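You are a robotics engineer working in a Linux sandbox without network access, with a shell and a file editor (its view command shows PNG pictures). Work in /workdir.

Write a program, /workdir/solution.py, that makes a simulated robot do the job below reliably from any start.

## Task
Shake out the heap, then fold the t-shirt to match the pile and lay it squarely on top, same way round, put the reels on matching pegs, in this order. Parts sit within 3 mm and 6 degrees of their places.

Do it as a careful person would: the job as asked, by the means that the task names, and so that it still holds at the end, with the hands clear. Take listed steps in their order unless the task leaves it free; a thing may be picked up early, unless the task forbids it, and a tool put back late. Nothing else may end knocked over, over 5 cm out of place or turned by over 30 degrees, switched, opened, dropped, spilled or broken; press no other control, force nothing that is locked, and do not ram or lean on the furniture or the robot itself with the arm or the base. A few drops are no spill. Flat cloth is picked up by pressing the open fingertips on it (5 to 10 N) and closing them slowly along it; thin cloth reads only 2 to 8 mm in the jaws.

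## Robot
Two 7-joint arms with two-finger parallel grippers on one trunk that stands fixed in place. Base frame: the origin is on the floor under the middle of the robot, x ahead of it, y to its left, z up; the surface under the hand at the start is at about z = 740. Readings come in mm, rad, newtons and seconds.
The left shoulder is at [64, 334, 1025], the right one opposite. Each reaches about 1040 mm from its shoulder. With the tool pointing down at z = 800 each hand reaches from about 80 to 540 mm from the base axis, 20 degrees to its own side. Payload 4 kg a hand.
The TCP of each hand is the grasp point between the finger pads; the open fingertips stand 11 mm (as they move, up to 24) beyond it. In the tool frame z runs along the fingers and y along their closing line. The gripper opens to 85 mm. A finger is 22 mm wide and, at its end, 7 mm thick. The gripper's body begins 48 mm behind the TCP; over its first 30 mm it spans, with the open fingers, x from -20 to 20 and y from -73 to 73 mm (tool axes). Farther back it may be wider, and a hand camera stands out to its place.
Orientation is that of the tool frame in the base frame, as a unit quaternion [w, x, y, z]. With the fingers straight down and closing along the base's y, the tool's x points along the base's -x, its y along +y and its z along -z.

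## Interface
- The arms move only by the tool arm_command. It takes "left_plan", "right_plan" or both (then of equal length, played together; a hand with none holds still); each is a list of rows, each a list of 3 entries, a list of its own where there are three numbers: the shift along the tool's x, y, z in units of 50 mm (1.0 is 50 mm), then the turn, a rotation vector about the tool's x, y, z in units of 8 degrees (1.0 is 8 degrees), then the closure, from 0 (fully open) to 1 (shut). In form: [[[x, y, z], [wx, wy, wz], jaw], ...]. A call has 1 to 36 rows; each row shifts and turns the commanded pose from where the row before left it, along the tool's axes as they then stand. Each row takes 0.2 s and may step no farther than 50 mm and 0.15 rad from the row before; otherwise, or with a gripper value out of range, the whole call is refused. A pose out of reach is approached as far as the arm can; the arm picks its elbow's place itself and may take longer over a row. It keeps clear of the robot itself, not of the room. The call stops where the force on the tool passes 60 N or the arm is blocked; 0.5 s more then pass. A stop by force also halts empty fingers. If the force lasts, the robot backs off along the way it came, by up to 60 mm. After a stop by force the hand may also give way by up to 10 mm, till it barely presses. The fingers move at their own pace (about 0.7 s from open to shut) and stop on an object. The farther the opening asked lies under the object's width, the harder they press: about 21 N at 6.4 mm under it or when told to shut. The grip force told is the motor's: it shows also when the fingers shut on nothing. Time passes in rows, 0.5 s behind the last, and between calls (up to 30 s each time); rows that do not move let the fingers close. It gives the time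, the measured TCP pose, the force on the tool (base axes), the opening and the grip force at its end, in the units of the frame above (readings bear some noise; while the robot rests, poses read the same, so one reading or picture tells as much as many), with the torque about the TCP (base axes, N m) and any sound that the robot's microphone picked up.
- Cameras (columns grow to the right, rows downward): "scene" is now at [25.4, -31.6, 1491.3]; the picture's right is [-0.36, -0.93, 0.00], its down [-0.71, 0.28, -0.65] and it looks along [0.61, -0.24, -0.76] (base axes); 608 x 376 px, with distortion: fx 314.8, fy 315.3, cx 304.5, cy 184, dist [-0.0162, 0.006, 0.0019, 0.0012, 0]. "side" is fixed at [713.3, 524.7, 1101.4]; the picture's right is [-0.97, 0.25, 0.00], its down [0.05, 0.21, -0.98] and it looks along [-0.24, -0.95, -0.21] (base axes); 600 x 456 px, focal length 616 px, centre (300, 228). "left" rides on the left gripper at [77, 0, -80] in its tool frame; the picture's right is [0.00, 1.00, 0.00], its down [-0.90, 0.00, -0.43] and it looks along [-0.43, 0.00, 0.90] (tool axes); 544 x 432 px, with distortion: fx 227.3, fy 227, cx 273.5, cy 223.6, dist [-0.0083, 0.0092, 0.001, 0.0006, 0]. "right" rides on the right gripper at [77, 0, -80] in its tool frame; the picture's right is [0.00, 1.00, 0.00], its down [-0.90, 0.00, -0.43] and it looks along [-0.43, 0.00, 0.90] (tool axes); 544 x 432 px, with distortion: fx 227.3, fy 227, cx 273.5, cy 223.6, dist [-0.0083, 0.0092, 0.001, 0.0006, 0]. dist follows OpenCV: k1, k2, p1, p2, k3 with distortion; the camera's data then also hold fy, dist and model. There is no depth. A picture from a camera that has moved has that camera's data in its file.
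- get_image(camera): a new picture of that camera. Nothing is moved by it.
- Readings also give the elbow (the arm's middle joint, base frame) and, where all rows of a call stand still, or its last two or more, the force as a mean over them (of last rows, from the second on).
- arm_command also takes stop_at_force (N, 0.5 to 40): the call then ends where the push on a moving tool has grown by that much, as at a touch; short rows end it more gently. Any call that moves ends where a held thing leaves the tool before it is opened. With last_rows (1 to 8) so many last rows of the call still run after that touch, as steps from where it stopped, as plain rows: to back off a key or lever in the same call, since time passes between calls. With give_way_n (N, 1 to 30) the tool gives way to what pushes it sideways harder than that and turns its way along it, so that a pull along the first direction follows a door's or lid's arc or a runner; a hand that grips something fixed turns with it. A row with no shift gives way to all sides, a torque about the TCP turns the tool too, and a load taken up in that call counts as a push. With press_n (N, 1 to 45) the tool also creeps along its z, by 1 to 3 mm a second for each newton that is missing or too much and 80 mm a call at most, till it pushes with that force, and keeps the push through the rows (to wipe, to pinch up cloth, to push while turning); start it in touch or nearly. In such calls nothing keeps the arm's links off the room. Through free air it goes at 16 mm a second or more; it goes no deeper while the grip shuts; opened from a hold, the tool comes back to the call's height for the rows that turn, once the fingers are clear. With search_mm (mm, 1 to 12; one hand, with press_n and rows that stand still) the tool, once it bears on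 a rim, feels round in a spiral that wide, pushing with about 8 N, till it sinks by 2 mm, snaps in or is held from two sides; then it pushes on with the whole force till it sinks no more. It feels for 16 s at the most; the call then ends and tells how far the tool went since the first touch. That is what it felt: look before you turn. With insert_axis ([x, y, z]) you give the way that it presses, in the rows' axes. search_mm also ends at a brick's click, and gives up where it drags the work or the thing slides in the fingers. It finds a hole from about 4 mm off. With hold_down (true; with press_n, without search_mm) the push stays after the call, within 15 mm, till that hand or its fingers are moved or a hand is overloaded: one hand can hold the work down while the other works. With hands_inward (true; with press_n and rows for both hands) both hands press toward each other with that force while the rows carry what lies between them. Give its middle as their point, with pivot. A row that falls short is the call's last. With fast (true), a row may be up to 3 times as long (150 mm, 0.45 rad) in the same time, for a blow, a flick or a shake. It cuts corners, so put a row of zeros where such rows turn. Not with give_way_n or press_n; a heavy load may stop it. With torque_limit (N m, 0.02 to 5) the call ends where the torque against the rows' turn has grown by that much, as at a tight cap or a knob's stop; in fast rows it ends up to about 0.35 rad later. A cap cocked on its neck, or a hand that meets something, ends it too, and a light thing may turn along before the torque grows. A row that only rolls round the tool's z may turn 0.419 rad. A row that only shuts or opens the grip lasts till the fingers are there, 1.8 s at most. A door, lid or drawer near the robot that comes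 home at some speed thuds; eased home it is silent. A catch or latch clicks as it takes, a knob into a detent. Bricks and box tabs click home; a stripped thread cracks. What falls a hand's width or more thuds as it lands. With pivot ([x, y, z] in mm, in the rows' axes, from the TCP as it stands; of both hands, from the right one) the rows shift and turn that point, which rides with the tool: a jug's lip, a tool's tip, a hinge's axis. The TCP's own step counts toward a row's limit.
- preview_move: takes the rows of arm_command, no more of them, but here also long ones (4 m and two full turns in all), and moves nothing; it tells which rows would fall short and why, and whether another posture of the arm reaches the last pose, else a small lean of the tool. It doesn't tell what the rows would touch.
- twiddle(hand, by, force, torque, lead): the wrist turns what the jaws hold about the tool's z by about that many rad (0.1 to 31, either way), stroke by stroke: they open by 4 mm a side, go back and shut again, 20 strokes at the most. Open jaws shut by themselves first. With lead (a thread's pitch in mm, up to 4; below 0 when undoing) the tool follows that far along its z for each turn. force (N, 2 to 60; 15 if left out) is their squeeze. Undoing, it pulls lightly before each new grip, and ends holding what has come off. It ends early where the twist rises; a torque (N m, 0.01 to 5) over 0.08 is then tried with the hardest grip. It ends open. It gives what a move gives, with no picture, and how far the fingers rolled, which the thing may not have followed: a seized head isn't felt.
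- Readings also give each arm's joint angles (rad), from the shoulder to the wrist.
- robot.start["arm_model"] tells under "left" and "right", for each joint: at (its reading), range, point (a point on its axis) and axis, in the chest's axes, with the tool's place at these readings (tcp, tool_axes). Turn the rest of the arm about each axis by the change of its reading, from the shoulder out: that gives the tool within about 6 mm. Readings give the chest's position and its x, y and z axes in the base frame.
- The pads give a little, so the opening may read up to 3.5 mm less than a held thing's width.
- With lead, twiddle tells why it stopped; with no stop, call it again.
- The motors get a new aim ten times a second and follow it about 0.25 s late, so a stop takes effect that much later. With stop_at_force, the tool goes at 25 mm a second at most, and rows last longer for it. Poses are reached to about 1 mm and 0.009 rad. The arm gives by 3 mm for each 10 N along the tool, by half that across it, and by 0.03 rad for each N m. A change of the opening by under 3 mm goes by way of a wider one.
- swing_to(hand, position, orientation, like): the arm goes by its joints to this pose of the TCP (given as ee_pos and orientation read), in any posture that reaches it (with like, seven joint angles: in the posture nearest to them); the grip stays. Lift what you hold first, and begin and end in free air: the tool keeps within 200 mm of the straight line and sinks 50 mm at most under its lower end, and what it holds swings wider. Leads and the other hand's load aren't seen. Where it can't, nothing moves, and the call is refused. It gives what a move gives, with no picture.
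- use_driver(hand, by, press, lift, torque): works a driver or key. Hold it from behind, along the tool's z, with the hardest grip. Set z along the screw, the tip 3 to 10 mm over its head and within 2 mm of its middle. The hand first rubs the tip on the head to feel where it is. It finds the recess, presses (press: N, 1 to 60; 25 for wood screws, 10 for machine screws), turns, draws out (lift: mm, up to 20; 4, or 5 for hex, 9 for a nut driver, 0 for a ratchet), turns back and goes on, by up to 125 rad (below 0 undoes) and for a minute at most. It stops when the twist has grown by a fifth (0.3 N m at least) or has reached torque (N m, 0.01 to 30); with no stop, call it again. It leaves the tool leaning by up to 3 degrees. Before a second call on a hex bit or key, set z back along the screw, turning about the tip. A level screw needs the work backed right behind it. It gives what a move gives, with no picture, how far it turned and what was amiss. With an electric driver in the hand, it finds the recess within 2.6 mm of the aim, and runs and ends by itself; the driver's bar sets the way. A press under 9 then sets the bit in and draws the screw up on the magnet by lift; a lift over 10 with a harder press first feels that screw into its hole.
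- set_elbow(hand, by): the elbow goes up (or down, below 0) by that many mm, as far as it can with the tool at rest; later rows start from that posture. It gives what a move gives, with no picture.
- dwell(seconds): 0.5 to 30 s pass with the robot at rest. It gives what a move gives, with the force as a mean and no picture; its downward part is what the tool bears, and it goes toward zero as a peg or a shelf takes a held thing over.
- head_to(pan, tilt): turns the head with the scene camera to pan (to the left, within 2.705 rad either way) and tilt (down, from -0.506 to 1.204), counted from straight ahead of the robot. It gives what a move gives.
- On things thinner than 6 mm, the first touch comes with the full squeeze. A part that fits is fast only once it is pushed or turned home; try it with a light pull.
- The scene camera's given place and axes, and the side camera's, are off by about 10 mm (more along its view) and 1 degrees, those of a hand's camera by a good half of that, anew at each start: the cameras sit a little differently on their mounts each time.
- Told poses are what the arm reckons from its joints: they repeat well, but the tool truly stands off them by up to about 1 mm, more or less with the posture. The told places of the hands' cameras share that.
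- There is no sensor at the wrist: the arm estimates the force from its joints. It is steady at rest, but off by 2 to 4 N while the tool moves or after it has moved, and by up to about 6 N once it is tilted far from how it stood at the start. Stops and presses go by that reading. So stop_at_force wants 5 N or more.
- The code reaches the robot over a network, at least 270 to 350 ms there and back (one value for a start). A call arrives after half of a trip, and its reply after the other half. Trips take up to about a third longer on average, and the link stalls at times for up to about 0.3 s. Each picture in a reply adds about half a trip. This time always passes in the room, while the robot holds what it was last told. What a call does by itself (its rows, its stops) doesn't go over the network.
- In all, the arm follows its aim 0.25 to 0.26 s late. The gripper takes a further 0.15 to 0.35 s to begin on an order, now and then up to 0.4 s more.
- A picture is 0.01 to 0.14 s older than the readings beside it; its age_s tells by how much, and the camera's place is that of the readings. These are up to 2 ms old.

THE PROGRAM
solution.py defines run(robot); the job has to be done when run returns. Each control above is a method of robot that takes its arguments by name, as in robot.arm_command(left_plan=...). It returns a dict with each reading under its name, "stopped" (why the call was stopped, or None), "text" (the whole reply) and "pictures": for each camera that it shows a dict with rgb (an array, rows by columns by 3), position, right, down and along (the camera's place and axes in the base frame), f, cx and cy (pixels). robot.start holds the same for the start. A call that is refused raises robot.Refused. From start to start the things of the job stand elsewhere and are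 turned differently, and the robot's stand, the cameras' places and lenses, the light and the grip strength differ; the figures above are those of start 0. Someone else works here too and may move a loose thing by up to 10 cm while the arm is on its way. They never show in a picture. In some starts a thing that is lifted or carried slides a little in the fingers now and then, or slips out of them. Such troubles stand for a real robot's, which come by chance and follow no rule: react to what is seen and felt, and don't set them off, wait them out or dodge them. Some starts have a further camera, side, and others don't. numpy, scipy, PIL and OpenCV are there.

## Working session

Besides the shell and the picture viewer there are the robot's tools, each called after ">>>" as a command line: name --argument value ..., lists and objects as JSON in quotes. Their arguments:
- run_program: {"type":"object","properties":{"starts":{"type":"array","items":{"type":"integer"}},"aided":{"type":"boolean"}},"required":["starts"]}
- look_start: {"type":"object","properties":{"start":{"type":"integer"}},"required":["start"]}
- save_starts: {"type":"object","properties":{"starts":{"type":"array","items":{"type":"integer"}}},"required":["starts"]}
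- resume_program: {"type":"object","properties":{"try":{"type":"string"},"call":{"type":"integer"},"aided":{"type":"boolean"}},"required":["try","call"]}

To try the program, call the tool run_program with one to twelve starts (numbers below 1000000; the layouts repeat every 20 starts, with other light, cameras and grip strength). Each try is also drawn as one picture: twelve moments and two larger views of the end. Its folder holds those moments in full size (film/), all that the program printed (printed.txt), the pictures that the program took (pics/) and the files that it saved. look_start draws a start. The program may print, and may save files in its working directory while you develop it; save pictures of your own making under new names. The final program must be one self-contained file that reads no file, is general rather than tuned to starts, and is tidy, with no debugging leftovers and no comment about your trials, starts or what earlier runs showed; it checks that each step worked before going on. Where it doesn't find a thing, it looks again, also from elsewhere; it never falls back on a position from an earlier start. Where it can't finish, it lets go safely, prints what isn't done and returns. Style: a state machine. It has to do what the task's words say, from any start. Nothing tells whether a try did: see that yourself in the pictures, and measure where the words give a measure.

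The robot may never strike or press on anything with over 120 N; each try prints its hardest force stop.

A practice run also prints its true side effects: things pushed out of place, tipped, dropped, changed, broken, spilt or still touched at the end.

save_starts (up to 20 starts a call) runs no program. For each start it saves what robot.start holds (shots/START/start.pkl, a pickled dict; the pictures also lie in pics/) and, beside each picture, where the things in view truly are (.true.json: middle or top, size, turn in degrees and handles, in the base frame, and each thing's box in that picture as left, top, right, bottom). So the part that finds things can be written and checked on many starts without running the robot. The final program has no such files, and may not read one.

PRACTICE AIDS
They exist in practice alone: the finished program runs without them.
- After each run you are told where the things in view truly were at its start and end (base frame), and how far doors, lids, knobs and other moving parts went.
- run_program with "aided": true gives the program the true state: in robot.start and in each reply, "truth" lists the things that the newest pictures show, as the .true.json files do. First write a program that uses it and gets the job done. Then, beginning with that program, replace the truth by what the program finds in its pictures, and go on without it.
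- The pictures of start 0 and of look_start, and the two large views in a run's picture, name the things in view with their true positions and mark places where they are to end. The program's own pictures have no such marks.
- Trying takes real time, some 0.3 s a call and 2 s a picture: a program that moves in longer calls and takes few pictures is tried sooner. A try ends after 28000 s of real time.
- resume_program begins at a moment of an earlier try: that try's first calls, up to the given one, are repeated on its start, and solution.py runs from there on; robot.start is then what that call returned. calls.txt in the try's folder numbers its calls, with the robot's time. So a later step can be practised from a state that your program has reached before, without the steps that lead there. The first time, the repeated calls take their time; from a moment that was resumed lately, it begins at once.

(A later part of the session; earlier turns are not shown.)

```bash
cd /workdir; cat src/e_shirt.py
```

```text
# ---------------------------------------------------------------------------------------------
# Spreading, folding and stacking the shirt
# ---------------------------------------------------------------------------------------------

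TIP_OPENING, TIP_DEPTH = 42.0, 30.0
EDGE_OPENING, EDGE_DEPTH = 38.0, 23.0
HEM_GAP, WIDEST_GAP = 260.0, 435.0
SIDE_CREASE = ((110.0, 86.0), (SHIRT_LENGTH, 88.0))
HEM_LANDING = 30.0
PACKET_OPENING, PACKET_DEPTH = 60.0, 40.0
PRINT_ON_STACK = (137.0, 0.0)


def lay_down(end, heading, hang, drag):
    """Places through which a hand lays hanging cloth out behind it."""
    run = towards(heading) * (hang + drag)
    return [vec(end - run, TABLE + hang + 25), vec(end - 0.66 * run, TABLE + 0.66 * hang),
            vec(end - 0.33 * run, TABLE + 0.3 * hang), vec(end - 25 * unit(run), TABLE + 22), vec(end, TABLE + 10)]


def fold_over(held, landing, rise, lean):
    """Poses that turn an edge over in an arc, leaning at last so that it drops flat."""
    middle, half = (held + landing) / 2, (held - landing) / 2
    return [vec(middle + half * np.cos(np.pi * t), TABLE + 4 + 0.8 * length(half) * np.sin(np.pi * t) + rise * t,
                unit(half) * lean * t, 0) for t in (0.22, 0.44, 0.66, 0.86, 1.0)]


class ShirtWork:
    """Knows the pile and the shirt as last seen, and handles the shirt with both hands."""

    def __init__(self, arms, eyes):
        self.arms, self.eyes = arms, eyes
        self.pile = self.bare_pile = self.frame = self.outline = self.hem = self.expected = None
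        self.held = []
        self.front_up = False
        self.lane = 0.0

    # Looking

    def find_pile_and_heap(self):
        for pan in (0.1, 0.6, -0.5):
            self.arms.turn_head(pan, 0.87)
            places = [middle_of(o) for o in cloth_outlines(self.eyes.view("scene"), PILE_TOP)]
            for place in sorted(places, key=lambda p: length(p - SHOULDER[LEFT][:2])):
                if self.measure_pile(place):
                    others = [p for p in places if p is not place]
                    self.lane = np.clip(self.pile.place(PILE_LENGTH / 2, 0)[1] - 360, -100, -50)
                    self.expected = others[0] if others else vec(500, self.lane)
                    self.arms.turn_head(-0.12, 0.85)
                    return
        raise Setback("the pile was not found")

    def view_of_pile(self, hand, place, z):
        """A view that has the whole pile in it and the pile's outline at height z, or None."""
        self.arms.rest(OTHER[hand])
        for _ in range(3):
            outward = bearing(place - SHOULDER[hand][:2])
            view = self.eyes.look(hand, vec(place - 30 * towards(outward), PILE_TOP), 280, yaws=[outward],
                                  lean=15 * towards(outward))
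            outlines = cloth_outlines(view, z)
            if not outlines:
                return None
            outline = min(outlines, key=lambda o: length(middle_of(o) - place))
            if in_full_view(view, outline, z):
                return view, outline
            place = middle_of(outline)
        return None

    def measure_pile(self, place):
        seen = self.view_of_pile(RIGHT, place, PILE_LEVEL)
        if seen:
            frame, misfit = folded_frame(seen[1])
            if misfit < 3.8:
                self.pile = frame
                return True
        return False

    def find_pile_again(self):
        if not self.measure_pile(self.pile.place(PILE_LENGTH / 2, 0)):
            self.find_pile_and_heap()

    def pile_from_above(self, z):
        """The left hand's view of the pile and its outline; the camera's error is the same each time."""
        seen = self.view_of_pile(LEFT, self.pile.place(PILE_LENGTH / 2, 0), z)
        if seen is None:
            raise Setback("the pile does not show from above")
        return seen

    def look_at_shirt(self, distance=390, z=CLOTH_LEVEL):
        self.arms.rest(LEFT)
        place, others = self.expected, [vec(500, self.lane), vec(350, 200), vec(650, 150), vec(400, -350)]
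        seen = None
        for _ in range(6):
            view = self.eyes.look(RIGHT, vec(place, TABLE), distance, yaws=[0])
            outlines = cloth_outlines(view, z, self.pile)
            if outlines:
                outline = min(outlines, key=lambda o: length(o - self.expected).min() - np.sqrt(area(o)))
                seen = view, outline
                if in_full_view(view, outline, z) or length(middle_of(outline) - place) < 12:
                    break
                place = middle_of(outline)
            elif others:
                place = others.pop(0)
        if seen is None:
            raise Setback("the shirt was not found")
        self.outline, self.front_up = seen[1], find_print(seen[0]) is not None
        self.expected = middle_of(self.outline)
        return seen[0]

    def survey(self):
        """Looks at the shirt, for its hem and for whether it lies ready to be folded."""
        view = self.look_at_shirt()
        stretched = len(self.held) == 2 and length(self.held[0] - self.held[1]) > HEM_WIDTH + 20
        self.hem = find_hem(self.outline, np.mean(self.held, 0) if stretched else None)
        self.frame = None if self.hem is None or self.front_up else flat_frame(self.outline, self.hem)
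        if self.frame and (abs(self.frame.angle) > 15 or length(self.frame.origin - (290, self.lane)) > 70
                           or is_creased(view, self.frame)):
            self.frame = None

    def follow_shirt(self, unmoved):
        """Looks again and takes the shirt's frame from the part of its outline that should not have changed."""
        self.look_at_shirt(330)
        self.frame, gaps = fit_frame(self.outline, unmoved, self.frame)
        if np.median(gaps) > 4:
            raise Setback("the shirt was pulled out of shape")

    def lowest_tip(self):
        """The corner that hung lowest when the shirt was last held, or else the one that sticks out most."""
        if not self.held or any(length(self.outline - place).min() > 60 for place in self.held):
            return farthest(self.outline, self.outline.mean(0))
        if len(self.held) == 1:
            return farthest(self.outline, self.held[0])
        line = Frame(self.held[0], bearing(self.held[1] - self.held[0]))
        return self.outline[np.argmax(np.abs(line.local(self.outline)[:, 1]))]

    def sleeve_tips(self):
        """The outermost cloth on both sides at the collar's end of a shirt that was laid along x."""
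        near = self.outline[self.outline[:, 0] < self.outline[:, 0].min() + SHIRT_LENGTH / 2]
        return near[[near[:, 1].argmin(), near[:, 1].argmax()]]

    # Gripping

    def pinch(self, poses, opening, top=5.0, base=TABLE):
        """Sets the open fingertips on the cloth and closes them along it."""
        arms = self.arms
        poses = {hand: vec(pose[:2], base, pose[3:]) for hand, pose in poses.items()}
        sinks = {hand: abs(rotation_of(pose).apply([0, 1, 0])[2]) * opening / 2 for hand, pose in poses.items()}
        if RIGHT not in poses:
            arms.rest(RIGHT)
        for hand, above in sorted(raised(poses)[0].items(), reverse=True):
            if not arms.travel(hand, above):
                raise Setback("a hand cannot get to the shirt")
        hover = {hand: pose + vec(0, 0, max(top, 2 * sinks[hand]) + 10 - sinks[hand], 0, 0, 0)
                 for hand, pose in poses.items()}
        if arms.move({**hover, "open": opening, "rows": 4}):
            raise Setback("a hand was stopped above the shirt")
        for hand, pose in poses.items():
            arms.move({hand: pose + vec(0, 0, sinks[hand] - 6, 0, 0, 0), "rows": 3}, stop_at_force=6)
        touching = shifted(arms.poses(poses), 0, 0, 1)
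        shares = np.linspace(0.2, 1, 5) if max(sinks.values()) > 4 else [1]
        arms.move(*[{**{hand: pose - vec(0, 0, share * sinks[hand], 0, 0, 0) for hand, pose in touching.items()},
                     "open": opening * (1 - share)} for share in shares], dict.fromkeys(poses))

    def release(self, hands, opening, sweeps=None):
        """Opens the fingers and draws them off the cloth, along the sweeps or else straight back."""
        poses = self.arms.poses(hands)
        self.held = [pose[:2] for pose in poses.values()]
        backs = sweeps or {hand: -36 * rotation_of(pose).apply([0, 0, 1]) for hand, pose in poses.items()}
        clear = {hand: pose + vec(backs[hand], 0, 0, 0) for hand, pose in poses.items()}
        self.arms.set_opening(hands, opening)
        self.arms.move({**clear, "rows": 3}, shifted(clear, 0, 0, 30), raised(clear)[0])

    def set_down(self):
        """Lowers whatever cloth the hands still hold onto the free middle of the table, and lets it go."""
        poses = self.arms.poses([hand for hand in HANDS if self.arms.opening[hand] == 0])
        if poses:
            middle = np.mean([pose[:2] for pose in poses.values()], 0)
            high = max(pose[2] for pose in poses.values()) + 30
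            self.expected = vec(480, self.lane)
            for place, z in ((middle, high), (self.expected, high), (self.expected, TABLE + 45)):
                aims = {hand: vec(place + 0.85 * (pose[:2] - middle), z, pose[3:]) for hand, pose in poses.items()}
                self.arms.move(settle(aims)[0])
            self.release(list(poses), 60)
        self.held = []

    def carry(self, *stops, pace=GENTLE):
        stopped = self.arms.move(*stops, pace=pace)
        if stopped:
            raise Setback("the hands were stopped with the shirt: " + stopped)

    def shake(self, hands):
        poses = self.arms.poses(hands)
        self.carry(*[shifted(poses, 0, 0, dip) for dip in (-100, -100, 0, 0, -100, -100, 0)], pace=FAST)

    def tip_grip(self, tip, inward=None):
        """Where the fingers come down on a corner, and the bearing that they close along."""
        inward = inward_at(self.outline, tip) if inward is None else inward
        return tip + inward * (TIP_DEPTH - TIP_OPENING / 2), bearing(inward)

    # Spreading

    def hanging_path(self, place, closing, rise=190):
        """Poses of the left hand that lift the shirt from this place and lay it down drawn out."""
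        top, end = vec(630, self.lane - 170, TABLE + 490), vec(310, self.lane + 130, TABLE + 25)
        turn = wrap(bearing(top - end) - closing)
        path = [vec(place, TABLE, 0, 0, 0), vec(place, TABLE + rise, 0, 0, 0)]
        path += [vec(top[:2] + (end - top)[:2] * t, top[2] + (end - top)[2] * min(1, t / 0.9), 0, 0, turn)
                 for t in (0, 0.3, 0.6, 0.9, 1)]
        return plan_grips([path], [closing], [LEFT])[0]

    def shake_from_one_hand(self, stops):
        self.carry(*stops[1:3], pace=BRISK)
        self.shake([LEFT])
        self.carry(*stops[3:])
        start, end = stops[2][LEFT][:2], stops[-1][LEFT][:2]
        self.release([LEFT], 60, {LEFT: vec(25 * unit(end - start), 5)})
        self.expected = (start + end) / 2

    def shake_by_top(self, base=TABLE, rise=190):
        """Shakes the shirt out by its topmost cloth, so that one of its corners comes to hang alone."""
        arms = self.arms
        centre, sides, angle = cv2.minAreaRect(self.outline.astype(np.float32))
        stops = self.hanging_path(vec(centre), angle + 90 * (sides[0] > sides[1]), rise)
        arms.rest(RIGHT)
        if not arms.travel(LEFT, shifted(stops[0], 0, 0, 190)[LEFT]):
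            raise Setback("the hand cannot get to the heap")
        for height in (36, 20, 8):
            arms.move({**shifted(stops[0], 0, 0, base - TABLE + 80), "open": FULL_OPENING, "rows": 4})
            arms.move(shifted(stops[0], 0, 0, base - TABLE + height), stop_at_force=10)
            arms.set_opening([LEFT], 0)
            if arms.width(LEFT) > 1:
                break
        self.shake_from_one_hand(stops)

    def shake_by_one_tip(self, tip):
        stops = self.hanging_path(*self.tip_grip(tip))
        self.pinch(stops[0], TIP_OPENING, top=25)
        self.shake_from_one_hand(stops)

    def pair_paths(self, places, middles, heading, gap, turns):
        """Paths that lift two grips, left first, and take them side by side through these middles."""
        first = wrap(bearing(places[0] - places[1]) - 90)
        half = vec((np.mean(places, 0) + middles[0][:2]) / 2, (TABLE + 130 + middles[0][2]) / 2)
        paths = []
        for place, side, turn in zip(places, (90, -90), turns):
            beside = (gap + length(places[0] - places[1])) / 4 * towards((first + heading) / 2 + side)
            paths.append([vec(place, TABLE, 0, 0, 0), vec(place, TABLE + 130, 0, 0, 0),
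                          vec(half + vec(beside, 0), 0, 0, turn / 2)]
                         + [vec(m + vec(gap / 2 * towards(heading + side), 0), 0, 0, turn) for m in middles])
        return paths

    def lay_from_pair(self, stops, heading):
        self.carry(*stops)
        poses = self.arms.poses()
        middle = np.mean([pose[:2] for pose in poses.values()], 0)
        self.release(HANDS, 40, {hand: vec(25 * unit(towards(heading) + 0.6 * unit(pose[:2] - middle)), 4)
                                 for hand, pose in poses.items()})
        self.expected = middle - 170 * towards(heading)

    def shake_by_two_tips(self, tips):
        """Stretches the shirt between two corners, shakes it and lays it out."""
        gap = min(1.03 * length(tips[0] - tips[1]), WIDEST_GAP)
        middles = [vec(560, self.lane, TABLE + 320)] + lay_down(vec(330, self.lane), 180, 290, 40)
        plans = []
        for pair in (tips, tips[::-1]):
            places, closings = zip(*map(self.tip_grip, pair))
            turn = -wrap(bearing(pair[0] - pair[1]) - 90)
            if abs(turn) < 115:
                plans.append(plan_grips(self.pair_paths(places, middles, 0, gap, (turn, turn)), closings, HANDS))
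        stops, _ = min(plans, key=lambda plan: plan[1])
        self.pinch(stops[0], TIP_OPENING, top=15)
        self.carry(*stops[1:4], pace=BRISK)
        self.shake(HANDS)
        self.lay_from_pair(stops[4:], 180)

    def hang_by_hem(self, shaking):
        """Lifts the shirt by its hem and lays it front down; tells whether along x, or else sideways."""
        edge = unit(self.hem[1] - self.hem[0])
        grips = [self.tip_grip(corner, unit(turned(edge, 90) + way * edge)) for corner, way in zip(self.hem, (1, -1))]
        angle = wrap(bearing(edge) - 90)
        overturned = abs(angle) > (65 if self.front_up else 115)
        places, closings = zip(*(grips if overturned else grips[::-1]))
        turn = -wrap(bearing(places[0] - places[1]) - 90)
        turns = turn + overturned * vec(90, -90)
        middles = [vec(430, self.lane, TABLE + 410)] + lay_down(vec(675, self.lane), 0, 360, 55)
        stops, _ = plan_grips(self.pair_paths(places, middles, 0, HEM_GAP, turns), closings, HANDS)
        self.pinch(stops[0], TIP_OPENING, top=12)
        self.carry(*stops[1:4], pace=BRISK)
        if shaking:
            self.shake(HANDS)
        if find_print(self.eyes.view("scene")) is None:
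            self.lay_from_pair(stops[4:], 0)
            return True
        middles = [vec(460, self.lane - 110, TABLE + 410)] + lay_down(vec(470, self.lane + 160), 90, 360, 10)
        stops = stops[3:4]
        for middle, heading in zip(middles, [-45] + [-90] * 5):
            aims = {}
            for hand, closing, turn, side in zip(HANDS, closings, turns, (90, -90)):
                squared = wrap(-closing - turn, 180) * heading / -90
                aims[hand] = vec(middle + vec(HEM_GAP / 2 * towards(heading + side), 0), 0, 0,
                                 stops[0][hand][5] + heading + squared)
            stops.append(settle(aims, before=stops[-1])[0])
        self.lay_from_pair(stops[1:], 90)
        return False

    # Folding

    def fold_side(self, side):
        """Folds a sleeve and the strip below it onto the back; side is the sign of their u."""
        frame = self.frame
        d, out = (frame.local(self.outline) * (1, side)).T

        def edge(at):
            return min(out[np.abs(d - k) < 3].max(initial=0) for k in (at - 9, at, at + 9))

        sleeve_d = max(range(80, 150, 3), key=lambda at: edge(at) - 0.2 * abs(at - 105))
        hem_d = d[(out > 90) & (out < 135)].max() - 17
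        ends = [frame.place(at, side * u) for at, u in SIDE_CREASE]
        crease = Frame(ends[0], bearing(ends[1] - ends[0]))
        paths = []
        for at in (sleeve_d, hem_d):
            held = frame.place(at, side * (edge(at) - EDGE_DEPTH))
            landing = crease.place(*crease.local(held) * (1, -1))
            paths.append([vec(held + side * frame.across * EDGE_OPENING / 2, TABLE, 0, 0, 0)]
                         + fold_over(held, landing, 14 if side > 0 else 18, 35))
        stops, _ = plan_grips(paths, [frame.angle + 90] * 2)
        self.pinch(stops[0], EDGE_OPENING, top=12)
        self.carry(*[{**stop, "rows": 2} for stop in stops[1:]])
        self.release(HANDS, 26)

        self.follow_shirt(frame.local(self.outline)[out < 55][::3])
        if not 66 < (self.frame.local(self.outline)[:, 1] * side).max() < 104:
            raise Setback("a side of the shirt did not fold in")

    def pat_sleeves(self):
        """Presses the folded-in sleeves flat with the open fingertips."""
        arms, frame = self.arms, self.frame
        for d in (75, 120):
            poses = plan_grips([[vec(frame.place(d, 0), TABLE, 0, 0, 0)]], [frame.angle + 90], [RIGHT])[0][0]
            above = raised(poses)[0]
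            if length(arms.pose(RIGHT) - above[RIGHT]) > 70:
                arms.travel(RIGHT, above[RIGHT])
            arms.move({**shifted(poses, 0, 0, 45), "open": 52, "rows": 4})
            arms.move({**poses, "rows": 3}, stop_at_force=5)
            arms.move({**shifted(poses, 0, 0, 45), "rows": 3}, above)
        self.follow_shirt(frame.local(self.outline)[::3])

    def fold_across(self):
        """Folds the hem up to the shoulders, which leaves the collar underneath."""
        frame = self.frame
        d, u = frame.local(self.outline).T
        band = u[(d > SHIRT_LENGTH - 45) & (d < SHIRT_LENGTH - 10)]
        middle, half = (band.max() + band.min()) / 2, max(54, np.ptp(band) / 2 - 19)
        paths = []
        for at in (half, -half):
            held = frame.place(d[np.abs(u - middle - at) < 12].max() - 30, middle + at)
            paths.append([vec(held + 20 * frame.along, TABLE, 0, 0, 0)]
                         + fold_over(held, frame.place(HEM_LANDING + 30, at), 26, 35))
        stops, _ = plan_grips(paths, [frame.angle] * 2, HANDS)
        self.pinch(stops[0], 40, top=20)
        self.carry(*[{**stop, "rows": 2} for stop in stops[1:]])
        self.release(HANDS, 28)
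        self.expected = frame.place(PILE_LENGTH / 2, 0)

    def measure_packet(self):
        self.look_at_shirt(260, TABLE + 10)
        self.frame, misfit = folded_frame(self.outline, [self.frame.angle])
        size = np.ptp(self.frame.local(self.outline), axis=0)
        if misfit > 4 or np.abs(size - (PILE_LENGTH + 4, PILE_WIDTH + 6)).max() > 18:
            raise Setback("the folded shirt does not match the pile")

    # Stacking

    def stack(self):
        """Lifts the folded shirt by its fold and draws it, collar up, over the pile's collar end onto the pile."""
        frame, pile = self.frame, self.pile
        d, u = frame.local(self.outline).T
        band = u[(d > d.max() - 50) & (d < d.max() - 15)]
        middle, half = (band.max() + band.min()) / 2, np.ptp(band) / 2 - 18
        turn = wrap(pile.angle - frame.angle + 180)
        inward, outward = -frame.along, -pile.along
        paths = []
        for at in (middle + half, middle - half):
            hang = d[np.abs(u - at) < 12].max() - PACKET_DEPTH
            held = frame.place(hang, at)
            goal = pile.place(hang + 15 + (PILE_LENGTH - d.max()) / 2, -1.03 * at)
            path = [vec(held - inward * (PACKET_OPENING / 2 - 2), TABLE, inward * 16, 0)]
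            path += [vec(held + inward * run, z, inward * lean, 0)
                     for run, z, lean in ((8, TABLE + 75, 12), (80, TABLE + 160, 0), (100, PILE_TOP + 200, 0))]
            path += [vec(goal + outward * run, PILE_TOP + rise, outward * lean, turn) for run, rise, lean in
                     ((190, 200, 0), (190, 148, 5), (104, 114, 15), (40, 60, 28), (0, 24, 35))]
            paths.append(path)
        stops, _ = plan_grips(paths, [frame.angle] * 2, HANDS)
        for pose in stops[-1].values():
            # A hand that cannot lean so far ends higher, so that its front finger clears the shirt.
            pose[:3] += (1 - pose[3:5] @ outward / 35) * vec(6 * outward, 9)
        self.pinch(stops[0], PACKET_OPENING, top=30)
        self.carry(*[{**stop, "rows": 12 if k == 3 else 3} for k, stop in enumerate(stops[1:])])
        self.release(HANDS, 30, dict.fromkeys(HANDS, vec(pile.along * 45, 5)))

    def check_stack(self):
        """Whether the shirt is on the pile at all, and its worst flaw as a share of what is allowed."""
        view, self.outline = self.pile_from_above(STACK_LEVEL)
        pixel = find_print(view)
        spot = None if pixel is None else view.on_level(pixel, STACK_LEVEL + 8)
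        if spot is None or length(spot - middle_of(self.outline)) > PILE_LENGTH / 2:
            return area(self.outline) > 0.96 * area(self.bare_pile), np.inf
        pile, _ = folded_frame(self.bare_pile, [self.pile.angle])
        stack, misfit = folded_frame(self.outline, [pile.angle])
        below, above = pile.local(self.bare_pile), pile.local(self.outline)
        overhang = vec(above.max(0) - below.max(0), below.min(0) - above.min(0)).max()
        shift = length(stack.place(PILE_LENGTH / 2, 0) - pile.place(PILE_LENGTH / 2, 0))
        print_off = np.abs(pile.local(spot) - PRINT_ON_STACK)
        return True, max(abs(wrap(stack.angle - pile.angle)) / 7, overhang / 22, shift / 18, misfit / 4.8,
                         *print_off / (35, 18))
```

```bash
cd /workdir; cat src/g_job.py; cat dev/exp15.py dev/hooks.py; cat dev/ov2.py dev/an15.py dev/P.py
```

```text
# ---------------------------------------------------------------------------------------------
# The job as a state machine
# ---------------------------------------------------------------------------------------------

MOST_SHAKES, MOST_REEL_TRIES, MOST_SETBACKS = 60, 12, 30
# The worst flaw of the stack that is let pass at each try, as a share of what is allowed.
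PASSABLE_FLAWS = (0.8, 0.9, 1.0, 1.0, np.inf)
STEPS = SHAKING, FOLDING, STACKING, PEGGING = (
    "shaking out the heap", "folding the t-shirt", "laying it squarely on the pile", "putting the reels on their pegs")


class Job:
    """Each state does one step, checks it and returns the next state."""

    def __init__(self, robot):
        self.arms = Arms(robot)
        self.eyes = Eyes(self.arms)
        self.shirt = ShirtWork(self.arms, self.eyes)
        self.reels = ReelWork(self.arms, self.eyes)
        self.done = set()
        self.shakes = self.round = self.hem_hangs = self.stackings = self.setbacks = 0
        self.laid_straight = False
        self.peg = self.reel_tries = None
        self.recovery, self.free_hands = self.prepare, self.shirt.set_down

    def run(self):
        state, failures = self.prepare, (Setback, self.arms.robot.Refused)
        while state:
            try:
                state = state()
            except failures as failure:
                print("Setback:", failure)
                self.setbacks += 1
                with contextlib.suppress(*failures):
                    self.free_hands()
                state = self.recovery if self.setbacks < MOST_SETBACKS else None
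        with contextlib.suppress(*failures):
            self.arms.rest(LEFT, RIGHT)
        if len(self.done) < len(STEPS):
            print("Not done:", ", ".join(step for step in STEPS if step not in self.done))

    def prepare(self):
        self.arms.rest(LEFT)
        self.reels.middle = self.eyes.calibrate()
        self.shirt.find_pile_and_heap()
        return self.survey_shirt

    # The shirt

    def survey_shirt(self):
        self.done, self.recovery = set(), self.survey_shirt
        self.shirt.survey()
        laid_straight, self.laid_straight = self.laid_straight, False
        if self.shirt.frame and self.shakes:
            return self.fold_sides
        self.shakes += 1
        if self.shakes > MOST_SHAKES:
            return None
        if laid_straight:
            return self.shake_by_sleeves
        if self.shirt.hem is not None and self.shakes > 1 and self.hem_hangs < 3:
            return self.lay_flat
        return self.shake_out

    def shake_out(self):
        """Takes the shirt by the corner that hung lowest, in rounds that begin afresh at its top."""
        shirt, turn = self.shirt, self.round
        self.round, self.hem_hangs = (turn + 1) % 7, 0
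        tip = shirt.lowest_tip()
        other = farthest(shirt.outline, tip)
        if turn == 0 and area(shirt.outline) < 55000:
            shirt.shake_by_top()
        elif turn in (1, 6) or length(other - tip) < 345:
            shirt.shake_by_one_tip(tip)
        else:
            shirt.shake_by_two_tips(np.array([tip, other]))
        return self.survey_shirt

    def lay_flat(self):
        self.round = 2
        self.hem_hangs += 1
        self.laid_straight = self.shirt.hang_by_hem(shaking=self.hem_hangs > 1)
        return self.survey_shirt

    def shake_by_sleeves(self):
        """Pleats that stay when the shirt hangs by its hem fall out when it hangs the other way up."""
        tips = self.shirt.sleeve_tips()
        if length(tips[0] - tips[1]) < HEM_WIDTH + 20:
            self.round = 1
            return self.shake_out
        self.shirt.shake_by_two_tips(tips)
        return self.survey_shirt

    def fold_sides(self):
        self.done.add(SHAKING)
        self.round = self.hem_hangs = 0
        self.shirt.fold_side(1)
        self.shirt.fold_side(-1)
        self.shirt.pat_sleeves()
        return self.fold_across

    def fold_across(self):
        self.shirt.fold_across()
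        self.shirt.measure_packet()
        self.done.add(FOLDING)
        return self.stack

    def stack(self):
        self.shirt.find_pile_again()
        self.shirt.bare_pile = self.shirt.pile_from_above(PILE_LEVEL)[1]
        self.shirt.stack()
        self.stackings += 1
        return self.check_stack

    def check_stack(self):
        self.recovery = self.check_stack
        on_pile, flaw = self.shirt.check_stack()
        if not on_pile:
            return self.survey_shirt
        if flaw > PASSABLE_FLAWS[min(self.stackings, len(PASSABLE_FLAWS)) - 1]:
            return self.take_off_pile
        if flaw <= 1:
            self.done.add(STACKING)
        return self.find_pegs

    def take_off_pile(self):
        self.shirt.shake_by_top(base=PILE_TOP, rise=400)
        self.round, self.recovery = 1, self.survey_shirt
        self.shirt.find_pile_again()
        return self.survey_shirt

    # The reels

    def find_pegs(self):
        self.recovery, self.free_hands = self.find_pegs, self.reels.put_back
        self.arms.rest(LEFT)
        self.reels.find_pegs()
        self.reel_tries = np.zeros(len(self.reels.pegs), int)
        self.recovery = self.find_reels
        return self.find_reels

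    def open_pegs(self):
        """The pegs that still wait for their reel, the farthest first."""
        order = np.argsort(-length(self.reels.pegs[:, :2] - SHOULDER[RIGHT][:2]))
        return [peg for peg in order if peg not in self.reels.filled and self.reel_tries[peg] < MOST_REEL_TRIES]

    def find_reels(self):
        self.reels.find_reels(self.open_pegs())
        return self.choose_reel

    def choose_reel(self):
        """Stray reels come first, as they may be in the way; a reel that keeps failing counts as one."""
        pegs = self.open_pegs()
        if not pegs:
            return self.check_reels
        strays = [peg for peg in pegs if self.reels.reel_for(peg) is None or self.reel_tries[peg] % 4 == 3]
        self.peg = (strays or pegs)[0]
        self.reel_tries[self.peg] += 1
        return self.fetch_stray if strays else self.move_reel

    def move_reel(self):
        self.reels.pick(self.reels.reel_for(self.peg), self.peg)
        self.reels.put(self.peg)
        return self.choose_reel

    def fetch_stray(self):
        found = self.reels.find_stray(self.peg)
        if found is None:
            self.reel_tries[self.peg] += MOST_REEL_TRIES // 3
        elif self.reels.is_seated(self.peg, *found):
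            self.reels.filled.add(self.peg)
        else:
            self.reels.stand_up(*found)
        return self.find_reels

    def check_reels(self):
        self.reels.check_pegs()
        if self.open_pegs():
            return self.find_reels
        if len(self.reels.filled) == len(self.reels.pegs):
            self.done.add(PEGGING)
        return None


def run(robot):
    Job(robot).run()
MOST_SHAKES,MOST_SETBACKS,PASSABLE_FLAWS=13,6,(0.8,np.inf)
def wrapm(cls,name):
    f=getattr(cls,name)
    def g(self,*a,**k):
        log('=='+name,*[np.round(x).astype(int).tolist() for x in a if isinstance(x,np.ndarray)]); SPY.tag=name
        try:
            r=f(self,*a,**k)
            if name in('check_stack','hang_by_hem'): log('->',name,r)
            return r
        except Setback as x: log('SETBACK',x); raise
    setattr(cls,name,g)
_check=ShirtWork.check_stack
def check_stack(w):
    P=w.pile; log('LAID',SPY.shirt()); r=_check(w); pickle.dump((w.bare_pile,w.outline,P.origin,P.angle),open(f'check{SPY.k}.pkl','wb'))
    SPY.tag='after'; w.view_of_pile(RIGHT,P.place(97.5,0),PILE_LEVEL)
    SPY.tag='side'; c=vec(P.place(97,0),790); w.eyes.look(RIGHT,c,170,yaws=[P.angle-90],lean=62*towards(P.angle-90))
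    log('END',SPY.shirt(),[(t['centre'],t['yaw']) for t in SPY.truth or [] if 'folded' in t['name']])
    return r
ShirtWork.check_stack=check_stack
for n in 'shake_by_top shake_by_one_tip shake_by_two_tips hang_by_hem fold_side pat_sleeves fold_across measure_packet find_pile_again stack check_stack set_down'.split(): wrapm(ShirtWork,n)
for n in 'find_pegs find_reels pick put put_back find_stray stand_up check_pegs'.split(): wrapm(ReelWork,n)
def run(robot):
    global SPY
    SPY=Spy(robot); j=Job(SPY)
    _c=j.eyes.calibrate
    def cal():
        m=_c(); pickle.dump(j.eyes.mounts[RIGHT],open('mount.pkl','wb')); return m
    j.eyes.calibrate=cal; j.run()
    log('REELS',j.done,j.shakes,j.setbacks,j.reels.pegs.round(1).tolist(),[(t['name'][:3],t['centre'],t['tilt']) for t in SPY.truth or [] if 'reel' in t['name']])
import os, re, time, pickle
START=int((re.search(r'start(\d+)',os.getcwd()) or [0,0])[1])
CALLS=[]
def log(*a):
    with open('log.txt','a') as f: print(*a,file=f)
def swivel(h,r):
    q=r[h+'_orientation']; w=np.array(r[h+'_ee_pos'])-Rotation.from_quat([*q[1:],q[0]]).apply([0,0,310])-SHOULDER[h]; a=unit(w); up=unit(vec(0,0,1)-a*a[2]); e=np.array(r[h+'_elbow'])-SHOULDER[h]
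    return np.degrees(np.arctan2(e@np.cross(up,a),e@up))
class Spy:
    cloth=True
    def __init__(s,robot):
        s._r=robot; s.start=robot.start; s.Refused=robot.Refused; s.n=0; s.k=0; s.t0=time.time(); s.last=robot.start; s.truth=robot.start.get('truth'); s.tag=''
    def shirt(s):
        t=[t for t in s.truth or [] if 'mended' in t['name']]
        return t[0] if t else None
    def __getattr__(s,name):
        def call(**k):
            import sys
            fr=sys._getframe(1); names=[]
            while fr and len(names)<3:
                if fr.f_code.co_name not in('move','<lambda>','run'): names.append(fr.f_code.co_name)
                fr=fr.f_back
            c0=time.process_time()
            try: r=getattr(s._r,name)(**k)
            except s.Refused as e:
                log('REFUSED',name,str(e)[:300]); raise
            s.n+=1; s.truth=r.get('truth') or s.truth
            if name=='get_image':
                s.k+=1; cam=k['camera']; fn=f'p{s.k:02d}_{cam}_{s.tag or names[-1]}.pkl'
                CALLS.append(None); pickle.dump(dict(pic=r['pictures'][cam],truth=s.truth,r={k:v for k,v in s.last.items() if k not in('pictures','arm_model')}),open(fn,'wb'))
                log(f'#{s.n}',fn); return r
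            if name=='preview_move': return r
            CALLS.append((name,k,{x:v for x,v in r.items() if x not in('pictures','arm_model')})); pickle.dump(CALLS,open('calls.pk','wb')) if len(CALLS)%10==0 else 0
            s.last=r; f=lambda v:','.join(str(int(round(x))) for x in v); t=s.shirt() if s.cloth else None
            hs=[h for h in('left','right') if h+'_plan' in k or k.get('hand')==h]
            log(f"#{s.n} t={r['clock']} R{time.time()-s.t0:.0f} {'<'.join(names[:2])}",*[f"{h[0]}:{f(r[h+'_ee_pos'])} w{r[h+'_grip_width']} F{f(r[h+'_contact_force'])} e{swivel(h,r):.0f}" for h in hs],(r['stopped'] or '')[:90].replace('the force on the tool changed','F'),*[l[:260] for l in r['text'].split('\n') if 'reach' in l or 'sound' in l or 'meet' in l],
                ('| '+' '.join(f(p) for p in t['own_corners']+[t['neck']])+f" o{t['lies_open']} z{t['top_z']:.0f}") if t else '')
            return r
        return call
from P import *
import os
# ov2.py out cols run-dirs : left views of the stack in the frame of the bare pile, with the check's numbers
ims=[]
for dd in sys.argv[3:]:
  for f in sorted(glob.glob(dd+'/check*.pkl'),key=lambda f:int(f.split('check')[1][:-4])):
    k=int(f.split('check')[1][:-4]); bare,outline,o,a=load(f); d=load(f'{dd}/p{k:02d}_left*'); v=View(d['pic'])
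    P,_=folded_frame(bare,[a]); F,mis=folded_frame(outline,[P.angle]); B,L=P.local(bare),P.local(outline); px_=find_print(v)
    D,U=np.meshgrid(np.arange(-40,240,.9),np.arange(130,-130,-.9),indexing='ij'); pl=P.place(D[...,None],U[...,None])
    im=v.read(v.rgb,at_height(pl,PILE_TOP+10)); im=np.clip(im.astype(float)*150/np.percentile(im,75).clip(60),0,255).astype(np.uint8)
    px=lambda L:np.stack([(130-L[:,1])/.9,(L[:,0]+40)/.9],-1).astype(np.int32)
    cv2.polylines(im,[px(B)],True,(255,0,0),1); s=''
    t=tr(d,'mended')
    if t:
        t=t[0]; T=max(tr(d,'folded'),key=lambda t:t['centre'][2]); TF=Frame(T['centre'][:2],T['yaw']-90)
        s=f"| T c {TF.local(np.array(t['centre'][:2])).round()} neck {TF.local(np.array(t['neck'][:2])).round()} z{t['neck'][2]:.0f} top {t['top_z']:.0f} size {t.get('size')} yaw {t.get('yaw')}"
    print(dd[-2:],k,'shift',(P.local(F.place(97.5,0))-(97.5,0)).round(),'ang',round(wrap(F.angle-P.angle),1),'mis',round(mis,1),'over',(B.min(0)-L.min(0)).round(),(L.max(0)-B.max(0)).round(),'print',None if px_ is None else P.local(v.on_level(px_,STACK_LEVEL+8)).round(),s)
    cv2.putText(im,dd.split('start')[1]+f'/{k}',(3,12),0,0.45,(255,255,0)); ims.append(im)
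mosaic(ims,int(sys.argv[2]),sys.argv[1])
from P import *
import re
for dd in sys.argv[1:]:
    L=open(dd+'/log.txt').read().split('\n'); ends=[l for l in L if l.startswith('END')]; k=0
    for i,l in enumerate(L):
        if 'carry<stack' in l and 'carry<stack' not in L[i+1] and k<len(ends):
            T=max(eval(ends[k][ends[k].rindex('[(['):]),key=lambda t:t[0][2]); k+=1; F=Frame(T[0][:2],T[1]-90); out=''
            j=i
            while not L[j].startswith('=='):
                if '|' in L[j]:
                    pts=np.array([[float(x) for x in p.split(',')] for p in L[j].split('| ')[1].split()[:5]]); q=F.local(pts[:,:2])
                    if j==i: q0=q; out+=f'neck {q[4].round()} z{pts[4,2]:.0f} mean4 {q[:4].mean(0).round()}'
                    else: out+=f' -> {(q-q0)[4].round()} {(q-q0)[:4].mean(0).round()}'
                    out+=' z'+L[j].split(' z')[-1]
                j+=1
            print(dd[-2:],np.round(T[0][:2]),round(T[1]+90),out,re.findall(r'[lr]:\d+,-?\d+,(\d+) w([\d.]+)',l))
import glob,pickle,time,sys
for f in sorted(glob.glob('/workdir/src/[a-z]_*.py')): exec(compile(open(f).read(),f,'exec'))
def load(f): return pickle.load(open(glob.glob(f)[0] if '*' in f else f,'rb'))
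def tr(d,name): return [t for t in d['truth'] or [] if name in t['name']]
def mosaic(ims,cols,out):
    h=max(i.shape[0] for i in ims); w=max(i.shape[1] for i in ims); o=np.zeros((h*((len(ims)-1)//cols+1),w*cols,3),np.uint8)
    for k,i in enumerate(ims): o[k//cols*h:k//cols*h+i.shape[0],k%cols*w:k%cols*w+i.shape[1]]=i
    cv2.imwrite(out,o[:,:,::-1])
```

```bash
cd /workdir; ls runs/016_start83; tail -30 runs/016_start83/printed.txt; sed -n 180,215p runs/016_start83/calls.txt | cut -c1-200; nproc
```

```text
calls.pk
calls.txt
check26.pkl
film
film.png
log.txt
mount.pkl
p01_right_calibrate.pkl
p02_right_calibrate.pkl
p03_right_calibrate.pkl
p04_right_calibrate.pkl
p05_right_calibrate.pkl
p06_scene_prepare.pkl
p07_right_view_of_pile.pkl
p08_right_look_at_shirt.pkl
p09_right_shake_by_top.pkl
p10_right_shake_by_top.pkl
p11_right_shake_by_one_tip.pkl
p12_right_shake_by_two_tips.pkl
p13_right_shake_by_two_tips.pkl
p14_right_shake_by_one_tip.pkl
p15_right_shake_by_two_tips.pkl
p16_scene_hang_by_hem.pkl
p17_right_hang_by_hem.pkl
p18_scene_hang_by_hem.pkl
p19_right_hang_by_hem.pkl
p20_right_fold_side.pkl
p21_right_fold_side.pkl
p22_right_pat_sleeves.pkl
p23_right_measure_packet.pkl
p24_right_find_pile_again.pkl
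p25_left_find_pile_again.pkl
p26_left_check_stack.pkl
p27_right_after.pkl
p28_right_side.pkl
p29_right_find_pile_again.pkl
p30_right_find_pile_again.pkl
p31_right_shake_by_one_tip.pkl
p32_right_shake_by_two_tips.pkl
p33_right_shake_by_one_tip.pkl
p34_right_shake_by_two_tips.pkl
p35_right_shake_by_two_tips.pkl
pics
printed.txt
solution.py
Not done: shaking out the heap, folding the t-shirt, laying it squarely on the pile, putting the reels on their pegs
180 513.7 s arm_command
181 520.6 s swing_to
182 526.8 s swing_to
183 528.7 s arm_command
184 529.0 s get_image
185 531.9 s swing_to
186 532.2 s get_image
187 536.6 s swing_to
188 539.1 s swing_to
189 541.2 s arm_command
190 541.5 s get_image
191 547.4 s swing_to
192 553.6 s swing_to
193 555.4 s arm_command
194 557.6 s arm_command
195 559.9 s arm_command
196 562.4 s arm_command
197 569.8 s arm_command
198 571.7 s arm_command
199 574.0 s arm_command
200 578.9 s swing_to
201 582.2 s swing_to
202 584.0 s arm_command
203 584.4 s get_image
204 587.0 s swing_to
205 591.1 s swing_to
206 593.0 s arm_command
207 593.3 s get_image
208 602.5 s swing_to
209 602.8 s get_image
210 611.9 s swing_to
211 614.2 s swing_to
212 615.9 s arm_command
213 618.5 s arm_command
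214 620.6 s arm_command
215 622.3 s arm_command
2
```

```bash
cd /workdir/dev; python ov2.py /tmp/o16.png 6 ../runs/016_start* ; python ov2.py /tmp/o15.png 6 ../runs/015_start*; python an15.py ../runs/015_start* ../runs/016_start*; diff ../src_015/e_shirt.py ../src/e_shirt.py
```

```text
80 22 shift [ 0. -2.] ang 2.1 mis 3.3 over [10. 12.] [13. 15.] print [137.  -8.] | T c [11. -0.] neck [-96. -12.] z782 top 815 size None yaw None
81 21 shift [7. 2.] ang -0.4 mis 4.6 over [-0. -2.] [18.  1.] print [148.  11.] | T c [16.  5.] neck [-86.  13.] z782 top 819 size None yaw None
81 39 shift [ 3. -6.] ang 1.2 mis 4.8 over [2. 9.] [14. -2.] print [141.  11.] | T c [13.  1.] neck [-91.   1.] z782 top 819 size None yaw None
83 26 shift [10. -9.] ang 7.9 mis 3.8 over [-2. 27.] [21.  5.] print [143.   5.] | T c [19. -7.] neck [-77. -47.] z784 top 819 size None yaw None
84 22 shift [ 8. -7.] ang 0.3 mis 4.4 over [-1.  8.] [18. -4.] print [150.  -4.] | T c [16. -4.] neck [-83. -17.] z782 top 818 size None yaw None
85 25 shift [-1. -6.] ang 5.5 mis 3.5 over [ 8. 14.] [ 5. -1.] print [132.  -1.] | T c [ 7. -5.] neck [-94. -20.] z782 top 817 size None yaw None
86 21 shift [ 4. -3.] ang 7.5 mis 4.6 over [ 5. 12.] [19. 12.] print [143.  -5.] | T c [15. -4.] neck [-88. -18.] z782 top 819 size None yaw None
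86 42 shift [11. -2.] ang 9.3 mis 4.7 over [-1. 17.] [22. -3.] print [154.   1.] | T c [21.  0.] neck [-78.  -6.] z782 top 819 size None yaw None
87 21 shift [3. 1.] ang 4.0 mis 4.9 over [8. 3.] [13.  0.] print [137.  -3.] | T c [13. -1.] neck [-94. -11.] z782 top 816 size None yaw None
87 37 shift [3. 5.] ang 4.2 mis 4.3 over [8. 2.] [12. 14.] print [140.  -3.] | T c [12.  2.] neck [-93. -10.] z782 top 815 size None yaw None
88 21 shift [-0. -6.] ang -1.9 mis 3.5 over [ 9. 15.] [6. 7.] print [136.  -1.] | T c [ 9. -3.] neck [-93.  -4.] z782 top 817 size None yaw None
90 25 shift [ 3. -2.] ang -3.7 mis 4.2 over [ 8. 15.] [12. 14.] print [138.   2.] | T c [13.  1.] neck [-95.   6.] z782 top 818 size None yaw None
90 43 shift [-1. -3.] ang -2.9 mis 4.2 over [8. 1.] [7. 2.] print [133.   5.] | T c [6. 0.] neck [-99.  15.] z781 top 815 size None yaw None
91 25 shift [-4. -1.] ang 5.7 mis 4.0 over [12.  8.] [1. 9.] print [126.  -4.] | T c [ 3. -2.] neck [-99. -26.] z780 top 817 size None yaw None
94 31 shift [ 1. -1.] ang 6.7 mis 3.1 over [ 8. 14.] [6. 2.] print [138.  -2.] | T c [10.  2.] neck [-87. -14.] z782 top 815 size None yaw None
60 22 shift [ -0. -10.] ang 10.0 mis 3.5 over [ 9. 25.] [11. -2.] print [138.  -9.] | T c [ 6. -9.] neck [-96. -20.] z782 top 814 size None yaw None
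60 38 shift [-6. -9.] ang 5.1 mis 3.2 over [12. 19.] [ 1. -3.] print [134. -11.] | T c [-1. -6.] neck [-102.  -10.] z778 top 816 size None yaw None
62 23 shift [-8.  2.] ang -3.9 mis 3.4 over [11. 10.] [-0. 11.] print [128.  12.] | T c [-3. -0.] neck [-103.   20.] z776 top 821 size None yaw None
63 28 shift [ 3. -2.] ang 0.2 mis 1.9 over [2. 6.] [7. 4.] print [150.   3.] | T c [11. -1.] neck [-89.   1.] z784 top 811 size None yaw None
64 26 shift [9. 0.] ang -5.7 mis 4.0 over [-2.  0.] [14.  8.] print [155.   7.] | T c [15.  2.] neck [-81.   9.] z782 top 814 size None yaw None
66 21 shift [  7. -10.] ang 4.6 mis 4.0 over [-1. 25.] [19. -3.] print [155. -11.] | T c [16. -8.] neck [-79. -37.] z785 top 812 size None yaw None
66 37 shift [0. 0.] ang 4.8 mis 2.7 over [ 6. 11.] [8. 3.] print [141.   1.] | T c [ 7. -0.] neck [-92.  -6.] z782 top 813 size None yaw None
67 21 shift [0. 1.] ang 5.1 mis 3.1 over [4. 5.] [5. 1.] print [141.   4.] | T c [9. 1.] neck [-89.  -6.] z782 top 818 size None yaw None
69 20 shift [-8. -2.] ang 1.9 mis 3.4 over [10. 20.] [-4.  5.] print [125.  -2.] | T c [-2. -0.] neck [-102.   -9.] z779 top 816 size None yaw None
69 40 shift [-8. -2.] ang 4.5 mis 3.1 over [16. 19.] [-3. 24.] print [121.  -5.] | T c [-1. -2.] neck [-106.  -10.] z769 top 814 size None yaw None
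70 25 shift [-1. -5.] ang -0.6 mis 3.5 over [ 3. 10.] [5. 4.] print [142.  -3.] | T c [ 2. -3.] neck [-94.   0.] z782 top 813 size None yaw None
73 31 shift [ 0. -4.] ang 1.0 mis 2.1 over [5. 7.] [5. 4.] print [142.  -1.] | T c [ 9. -3.] neck [-91.  -5.] z782 top 812 size None yaw None
76 24 shift [-5.  8.] ang -2.5 mis 3.9 over [12. 14.] [-0. 17.] print [134.   8.] | T c [3. 2.] neck [-96.  21.] z782 top 816 size None yaw None
79 28 shift [-3. -2.] ang 2.2 mis 3.3 over [ 8. 17.] [0. 5.] print [133.  -2.] | T c [ 3. -3.] neck [-97.  -4.] z782 top 814 size None yaw None
60 [426. 274.] 23 neck [-102.   -1.] z777 mean4 [-55.  -3.] z815 -> [-1.  2.] [-2.  0.] z816 -> [  6. -19.] [ 6. -7.] z814 [('813', '7.3'), ('814', '6.5')]
60 [426. 274.] 23 neck [-104.    2.] z773 mean4 [-65.   4.] z816 -> [0. 0.] [-1.  0.] z815 -> [  2. -12.] [-0. -0.] z816 [('816', '6.5'), ('813', '6.5')]
62 [545. 290.] -3 neck [-103.   11.] z776 mean4 [-61. -27.] z817 -> [-0.  2.] [-1. -0.] z820 -> [-0.  9.] [-1.  1.] z821 [('817', '4.0'), ('812', '8.0')]
63 [496. 260.] -7 neck [-92.  -7.] z783 mean4 [-47.  -6.] z820 -> [-2. -1.] [-1. -1.] z816 -> [3. 8.] [1. 1.] z811 [('819', '7.6'), ('813', '6.8')]
64 [434. 281.] 1 neck [-104.    5.] z777 mean4 [-55. -15.] z816 -> [-1.  1.] [-2.  1.] z815 -> [23.  5.] [13.  6.] z814 [('815', '6.8'), ('812', '6.8')]
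66 [423. 273.] 18 neck [-98. -12.] z782 mean4 [-46.  -6.] z816 -> [-1.  3.] [-1.  1.] z817 -> [ 18. -25.] [ 9. -6.] z812 [('815', '8.1'), ('813', '6.7')]
66 [423. 273.] 18 neck [-99.   6.] z782 mean4 [-41.  -0.] z812 -> [-2.  2.] [-1.  1.] z816 -> [  7. -12.] [ 1. -0.] z813 [('815', '7.2'), ('812', '6.1')]
67 [441. 268.] -30 neck [-88. -10.] z783 mean4 [-34.   4.] z821 -> [-4.  0.] [-2. -0.] z822 -> [-1.  4.] [-1.  0.] z818 [('819', '7.2'), ('814', '7.5')]
69 [556. 352.] 24 neck [-99. -11.] z780 mean4 [-52.  -7.] z817 -> [-2.  1.] [-1.  1.] z814 -> [-3.  1.] [-1.  1.] z816 [('819', '7.0'), ('812', '6.7')]
69 [556. 352.] 24 neck [-107.   -9.] z773 mean4 [-45.  -7.] z814 -> [ 1. -0.] [-1.  0.] z817 -> [ 1. -0.] [-1.  0.] z814 [('816', '6.7'), ('812', '7.0')]
70 [441. 283.] 5 neck [-97.  -2.] z782 mean4 [-57.  -0.] z817 -> [-3.  1.] [-1.  0.] z819 -> [2. 2.] [1. 1.] z813 [('816', '6.7'), ('812', '6.5')]
73 [523. 342.] 17 neck [-92.  -5.] z782 mean4 [-42.  -8.] z816 -> [-1.  2.] [-1.  1.] z817 -> [0. 1.] [0. 1.] z812 [('817', '7.2'), ('811', '7.2')]
76 [660. 331.] 34 neck [-96.  21.] z782 mean4 [-57. -13.] z816 -> [0. 0.] [0. 0.] z818 -> [0. 0.] [0. 0.] z816 [('818', '6.9'), ('815', '6.9')]
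79 [610. 389.] -7 neck [-96.  -2.] z782 mean4 [-45. -12.] z813 -> [-2.  1.] [-1.  1.] z815 -> [-2. -2.] [-0.  0.] z814 [('818', '7.0'), ('812', '5.8')]
80 [426. 274.] 23 neck [-96. -14.] z782 mean4 [-41.   9.] z828 -> [1. 2.] [-0.  1.] z829 -> [-1.  1.] [-0.  0.] z815 [('832', '6.8'), ('814', '6.5')]
81 [437. 274.] 4 neck [-85.  12.] z782 mean4 [-32.   2.] z832 -> [-1.  2.] [-0.  1.] z828 -> [-1.  1.] [-0.  1.] z819 [('834', '6.0'), ('823', '6.4')]
81 [437. 274.] 4 neck [-90.   2.] z782 mean4 [-41.   1.] z833 -> [-1. -1.] [-1.  0.] z828 -> [-1. -1.] [-1. -0.] z819 [('832', '6.8'), ('825', '6.8')]
83 [496. 261.] -7 neck [-75. -45.] z785 mean4 [-33. -23.] z831 -> [-2. -1.] [-1. -1.] z828 -> [-2. -1.] [-1. -1.] z819 [('827', '6.8'), ('822', '6.5')]
84 [436. 281.] 2 neck [-83. -19.] z782 mean4 [-44.  -3.] z833 -> [-2. -1.] [-1. -0.] z833 -> [0. 2.] [-0.  0.] z818 [('834', '6.8'), ('826', '6.8')]
85 [644. 299.] 29 neck [-92. -21.] z782 mean4 [-49. -21.] z832 -> [-2.  1.] [-0.  0.] z828 -> [-2.  1.] [-0.  0.] z817 [('829', '6.5'), ('815', '6.5')]
86 [423. 274.] 19 neck [-85. -20.] z782 mean4 [-30.  16.] z831 -> [-3.  2.] [-1.  1.] z838 -> [-3.  2.] [-1.  0.] z819 [('836', '7.3'), ('818', '6.4')]
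86 [423. 274.] 19 neck [-74.  -7.] z783 mean4 [-38.  -1.] z834 -> [-4.  1.] [-2.  1.] z837 -> [-4.  1.] [-1.  0.] z819 [('835', '7.3'), ('819', '6.7')]
87 [441. 268.] -30 neck [-95. -11.] z782 mean4 [-33.  14.] z827 -> [0. 1.] [-0.  0.] z824 -> [1. 0.] [-0.  0.] z816 [('822', '6.8'), ('828', '6.8')]
87 [441. 268.] -30 neck [-92. -10.] z782 mean4 [-46.  18.] z825 -> [-0.  1.] [-1.  0.] z826 -> [-0.  1.] [-0.  0.] z815 [('826', '6.8'), ('826', '5.9')]
88 [667. 368.] -15 neck [-92.  -5.] z782 mean4 [-43. -17.] z822 -> [-1. -0.] [-1. -0.] z821 -> [-1.  1.] [-1. -0.] z817 [('828', '6.0'), ('814', '7.1')]
90 [441. 283.] 5 neck [-95.   6.] z782 mean4 [-30.   6.] z835 -> [0. 0.] [-0.  0.] z828 -> [0. 0.] [-0.  0.] z818 [('833', '6.8'), ('830', '6.8')]
90 [441. 283.] 5 neck [-98.  13.] z782 mean4 [-45.   2.] z831 -> [-1.  2.] [-0.  0.] z827 -> [-1.  2.] [-0.  1.] z815 [('834', '7.2'), ('824', '7.2')]
91 [556. 329.] -20 neck [-97. -28.] z781 mean4 [-53.   9.] z829 -> [-2.  2.] [-1.  0.] z825 -> [-2.  2.] [-0. -0.] z817 [('833', '6.8'), ('815', '4.8')]
94 [571. 341.] 25 neck [-87. -14.] z782 mean4 [-43.  14.] z830 -> [0. 0.] [-1. -0.] z827 -> [0. 0.] [-1. -0.] z815 [('828', '6.9'), ('814', '6.3')]
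10c10
< SIDE_CREASE = ((110.0, 89.0), (SHIRT_LENGTH, 86.0))
---
> SIDE_CREASE = ((110.0, 86.0), (SHIRT_LENGTH, 88.0))
109a110
>         return seen[0]
113c114
<         self.look_at_shirt()
---
>         view = self.look_at_shirt()
117c118,119
<         if self.frame and (abs(self.frame.angle) > 15 or length(self.frame.origin - (290, self.lane)) > 70):
---
>         if self.frame and (abs(self.frame.angle) > 15 or length(self.frame.origin - (290, self.lane)) > 70
>                            or is_creased(view, self.frame)):
386c388
<             goal = pile.place(hang + 10 + (PILE_LENGTH - d.max()) / 2, -1.03 * at)
---
>             goal = pile.place(hang + 15 + (PILE_LENGTH - d.max()) / 2, -1.03 * at)
391c393
<                      ((190, 200, 0), (190, 148, 5), (104, 114, 15), (40, 56, 28), (0, 16, 35))]
---
>                      ((190, 200, 0), (190, 148, 5), (104, 114, 15), (40, 60, 28), (0, 24, 35))]
395c397,398
<             pose[2] = PILE_TOP + 9 + np.abs(rotation_of(pose).as_matrix()[2, :2]) @ (11, 22)
---
>             # A hand that cannot lean so far ends higher, so that its front finger clears the shirt.
>             pose[:3] += (1 - pose[3:5] @ outward / 35) * vec(6 * outward, 9)
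401c404
<         """Whether the shirt is on the pile at all, and whether it lies there squarely and front up."""
---
>         """Whether the shirt is on the pile at all, and its worst flaw as a share of what is allowed."""
406c409
<             return area(self.outline) > 0.96 * area(self.bare_pile), False
---
>             return area(self.outline) > 0.96 * area(self.bare_pile), np.inf
412,414c415,417
<         stray = np.abs(pile.local(spot) - PRINT_ON_STACK)
<         return True, (abs(wrap(stack.angle - pile.angle)) < 6 and shift < 12 and overhang < 17 and misfit < 4.5
<                       and np.all(stray < (32, 22)))
---
>         print_off = np.abs(pile.local(spot) - PRINT_ON_STACK)
>         return True, max(abs(wrap(stack.angle - pile.angle)) / 7, overhang / 22, shift / 18, misfit / 4.8,
>                          *print_off / (35, 18))
```

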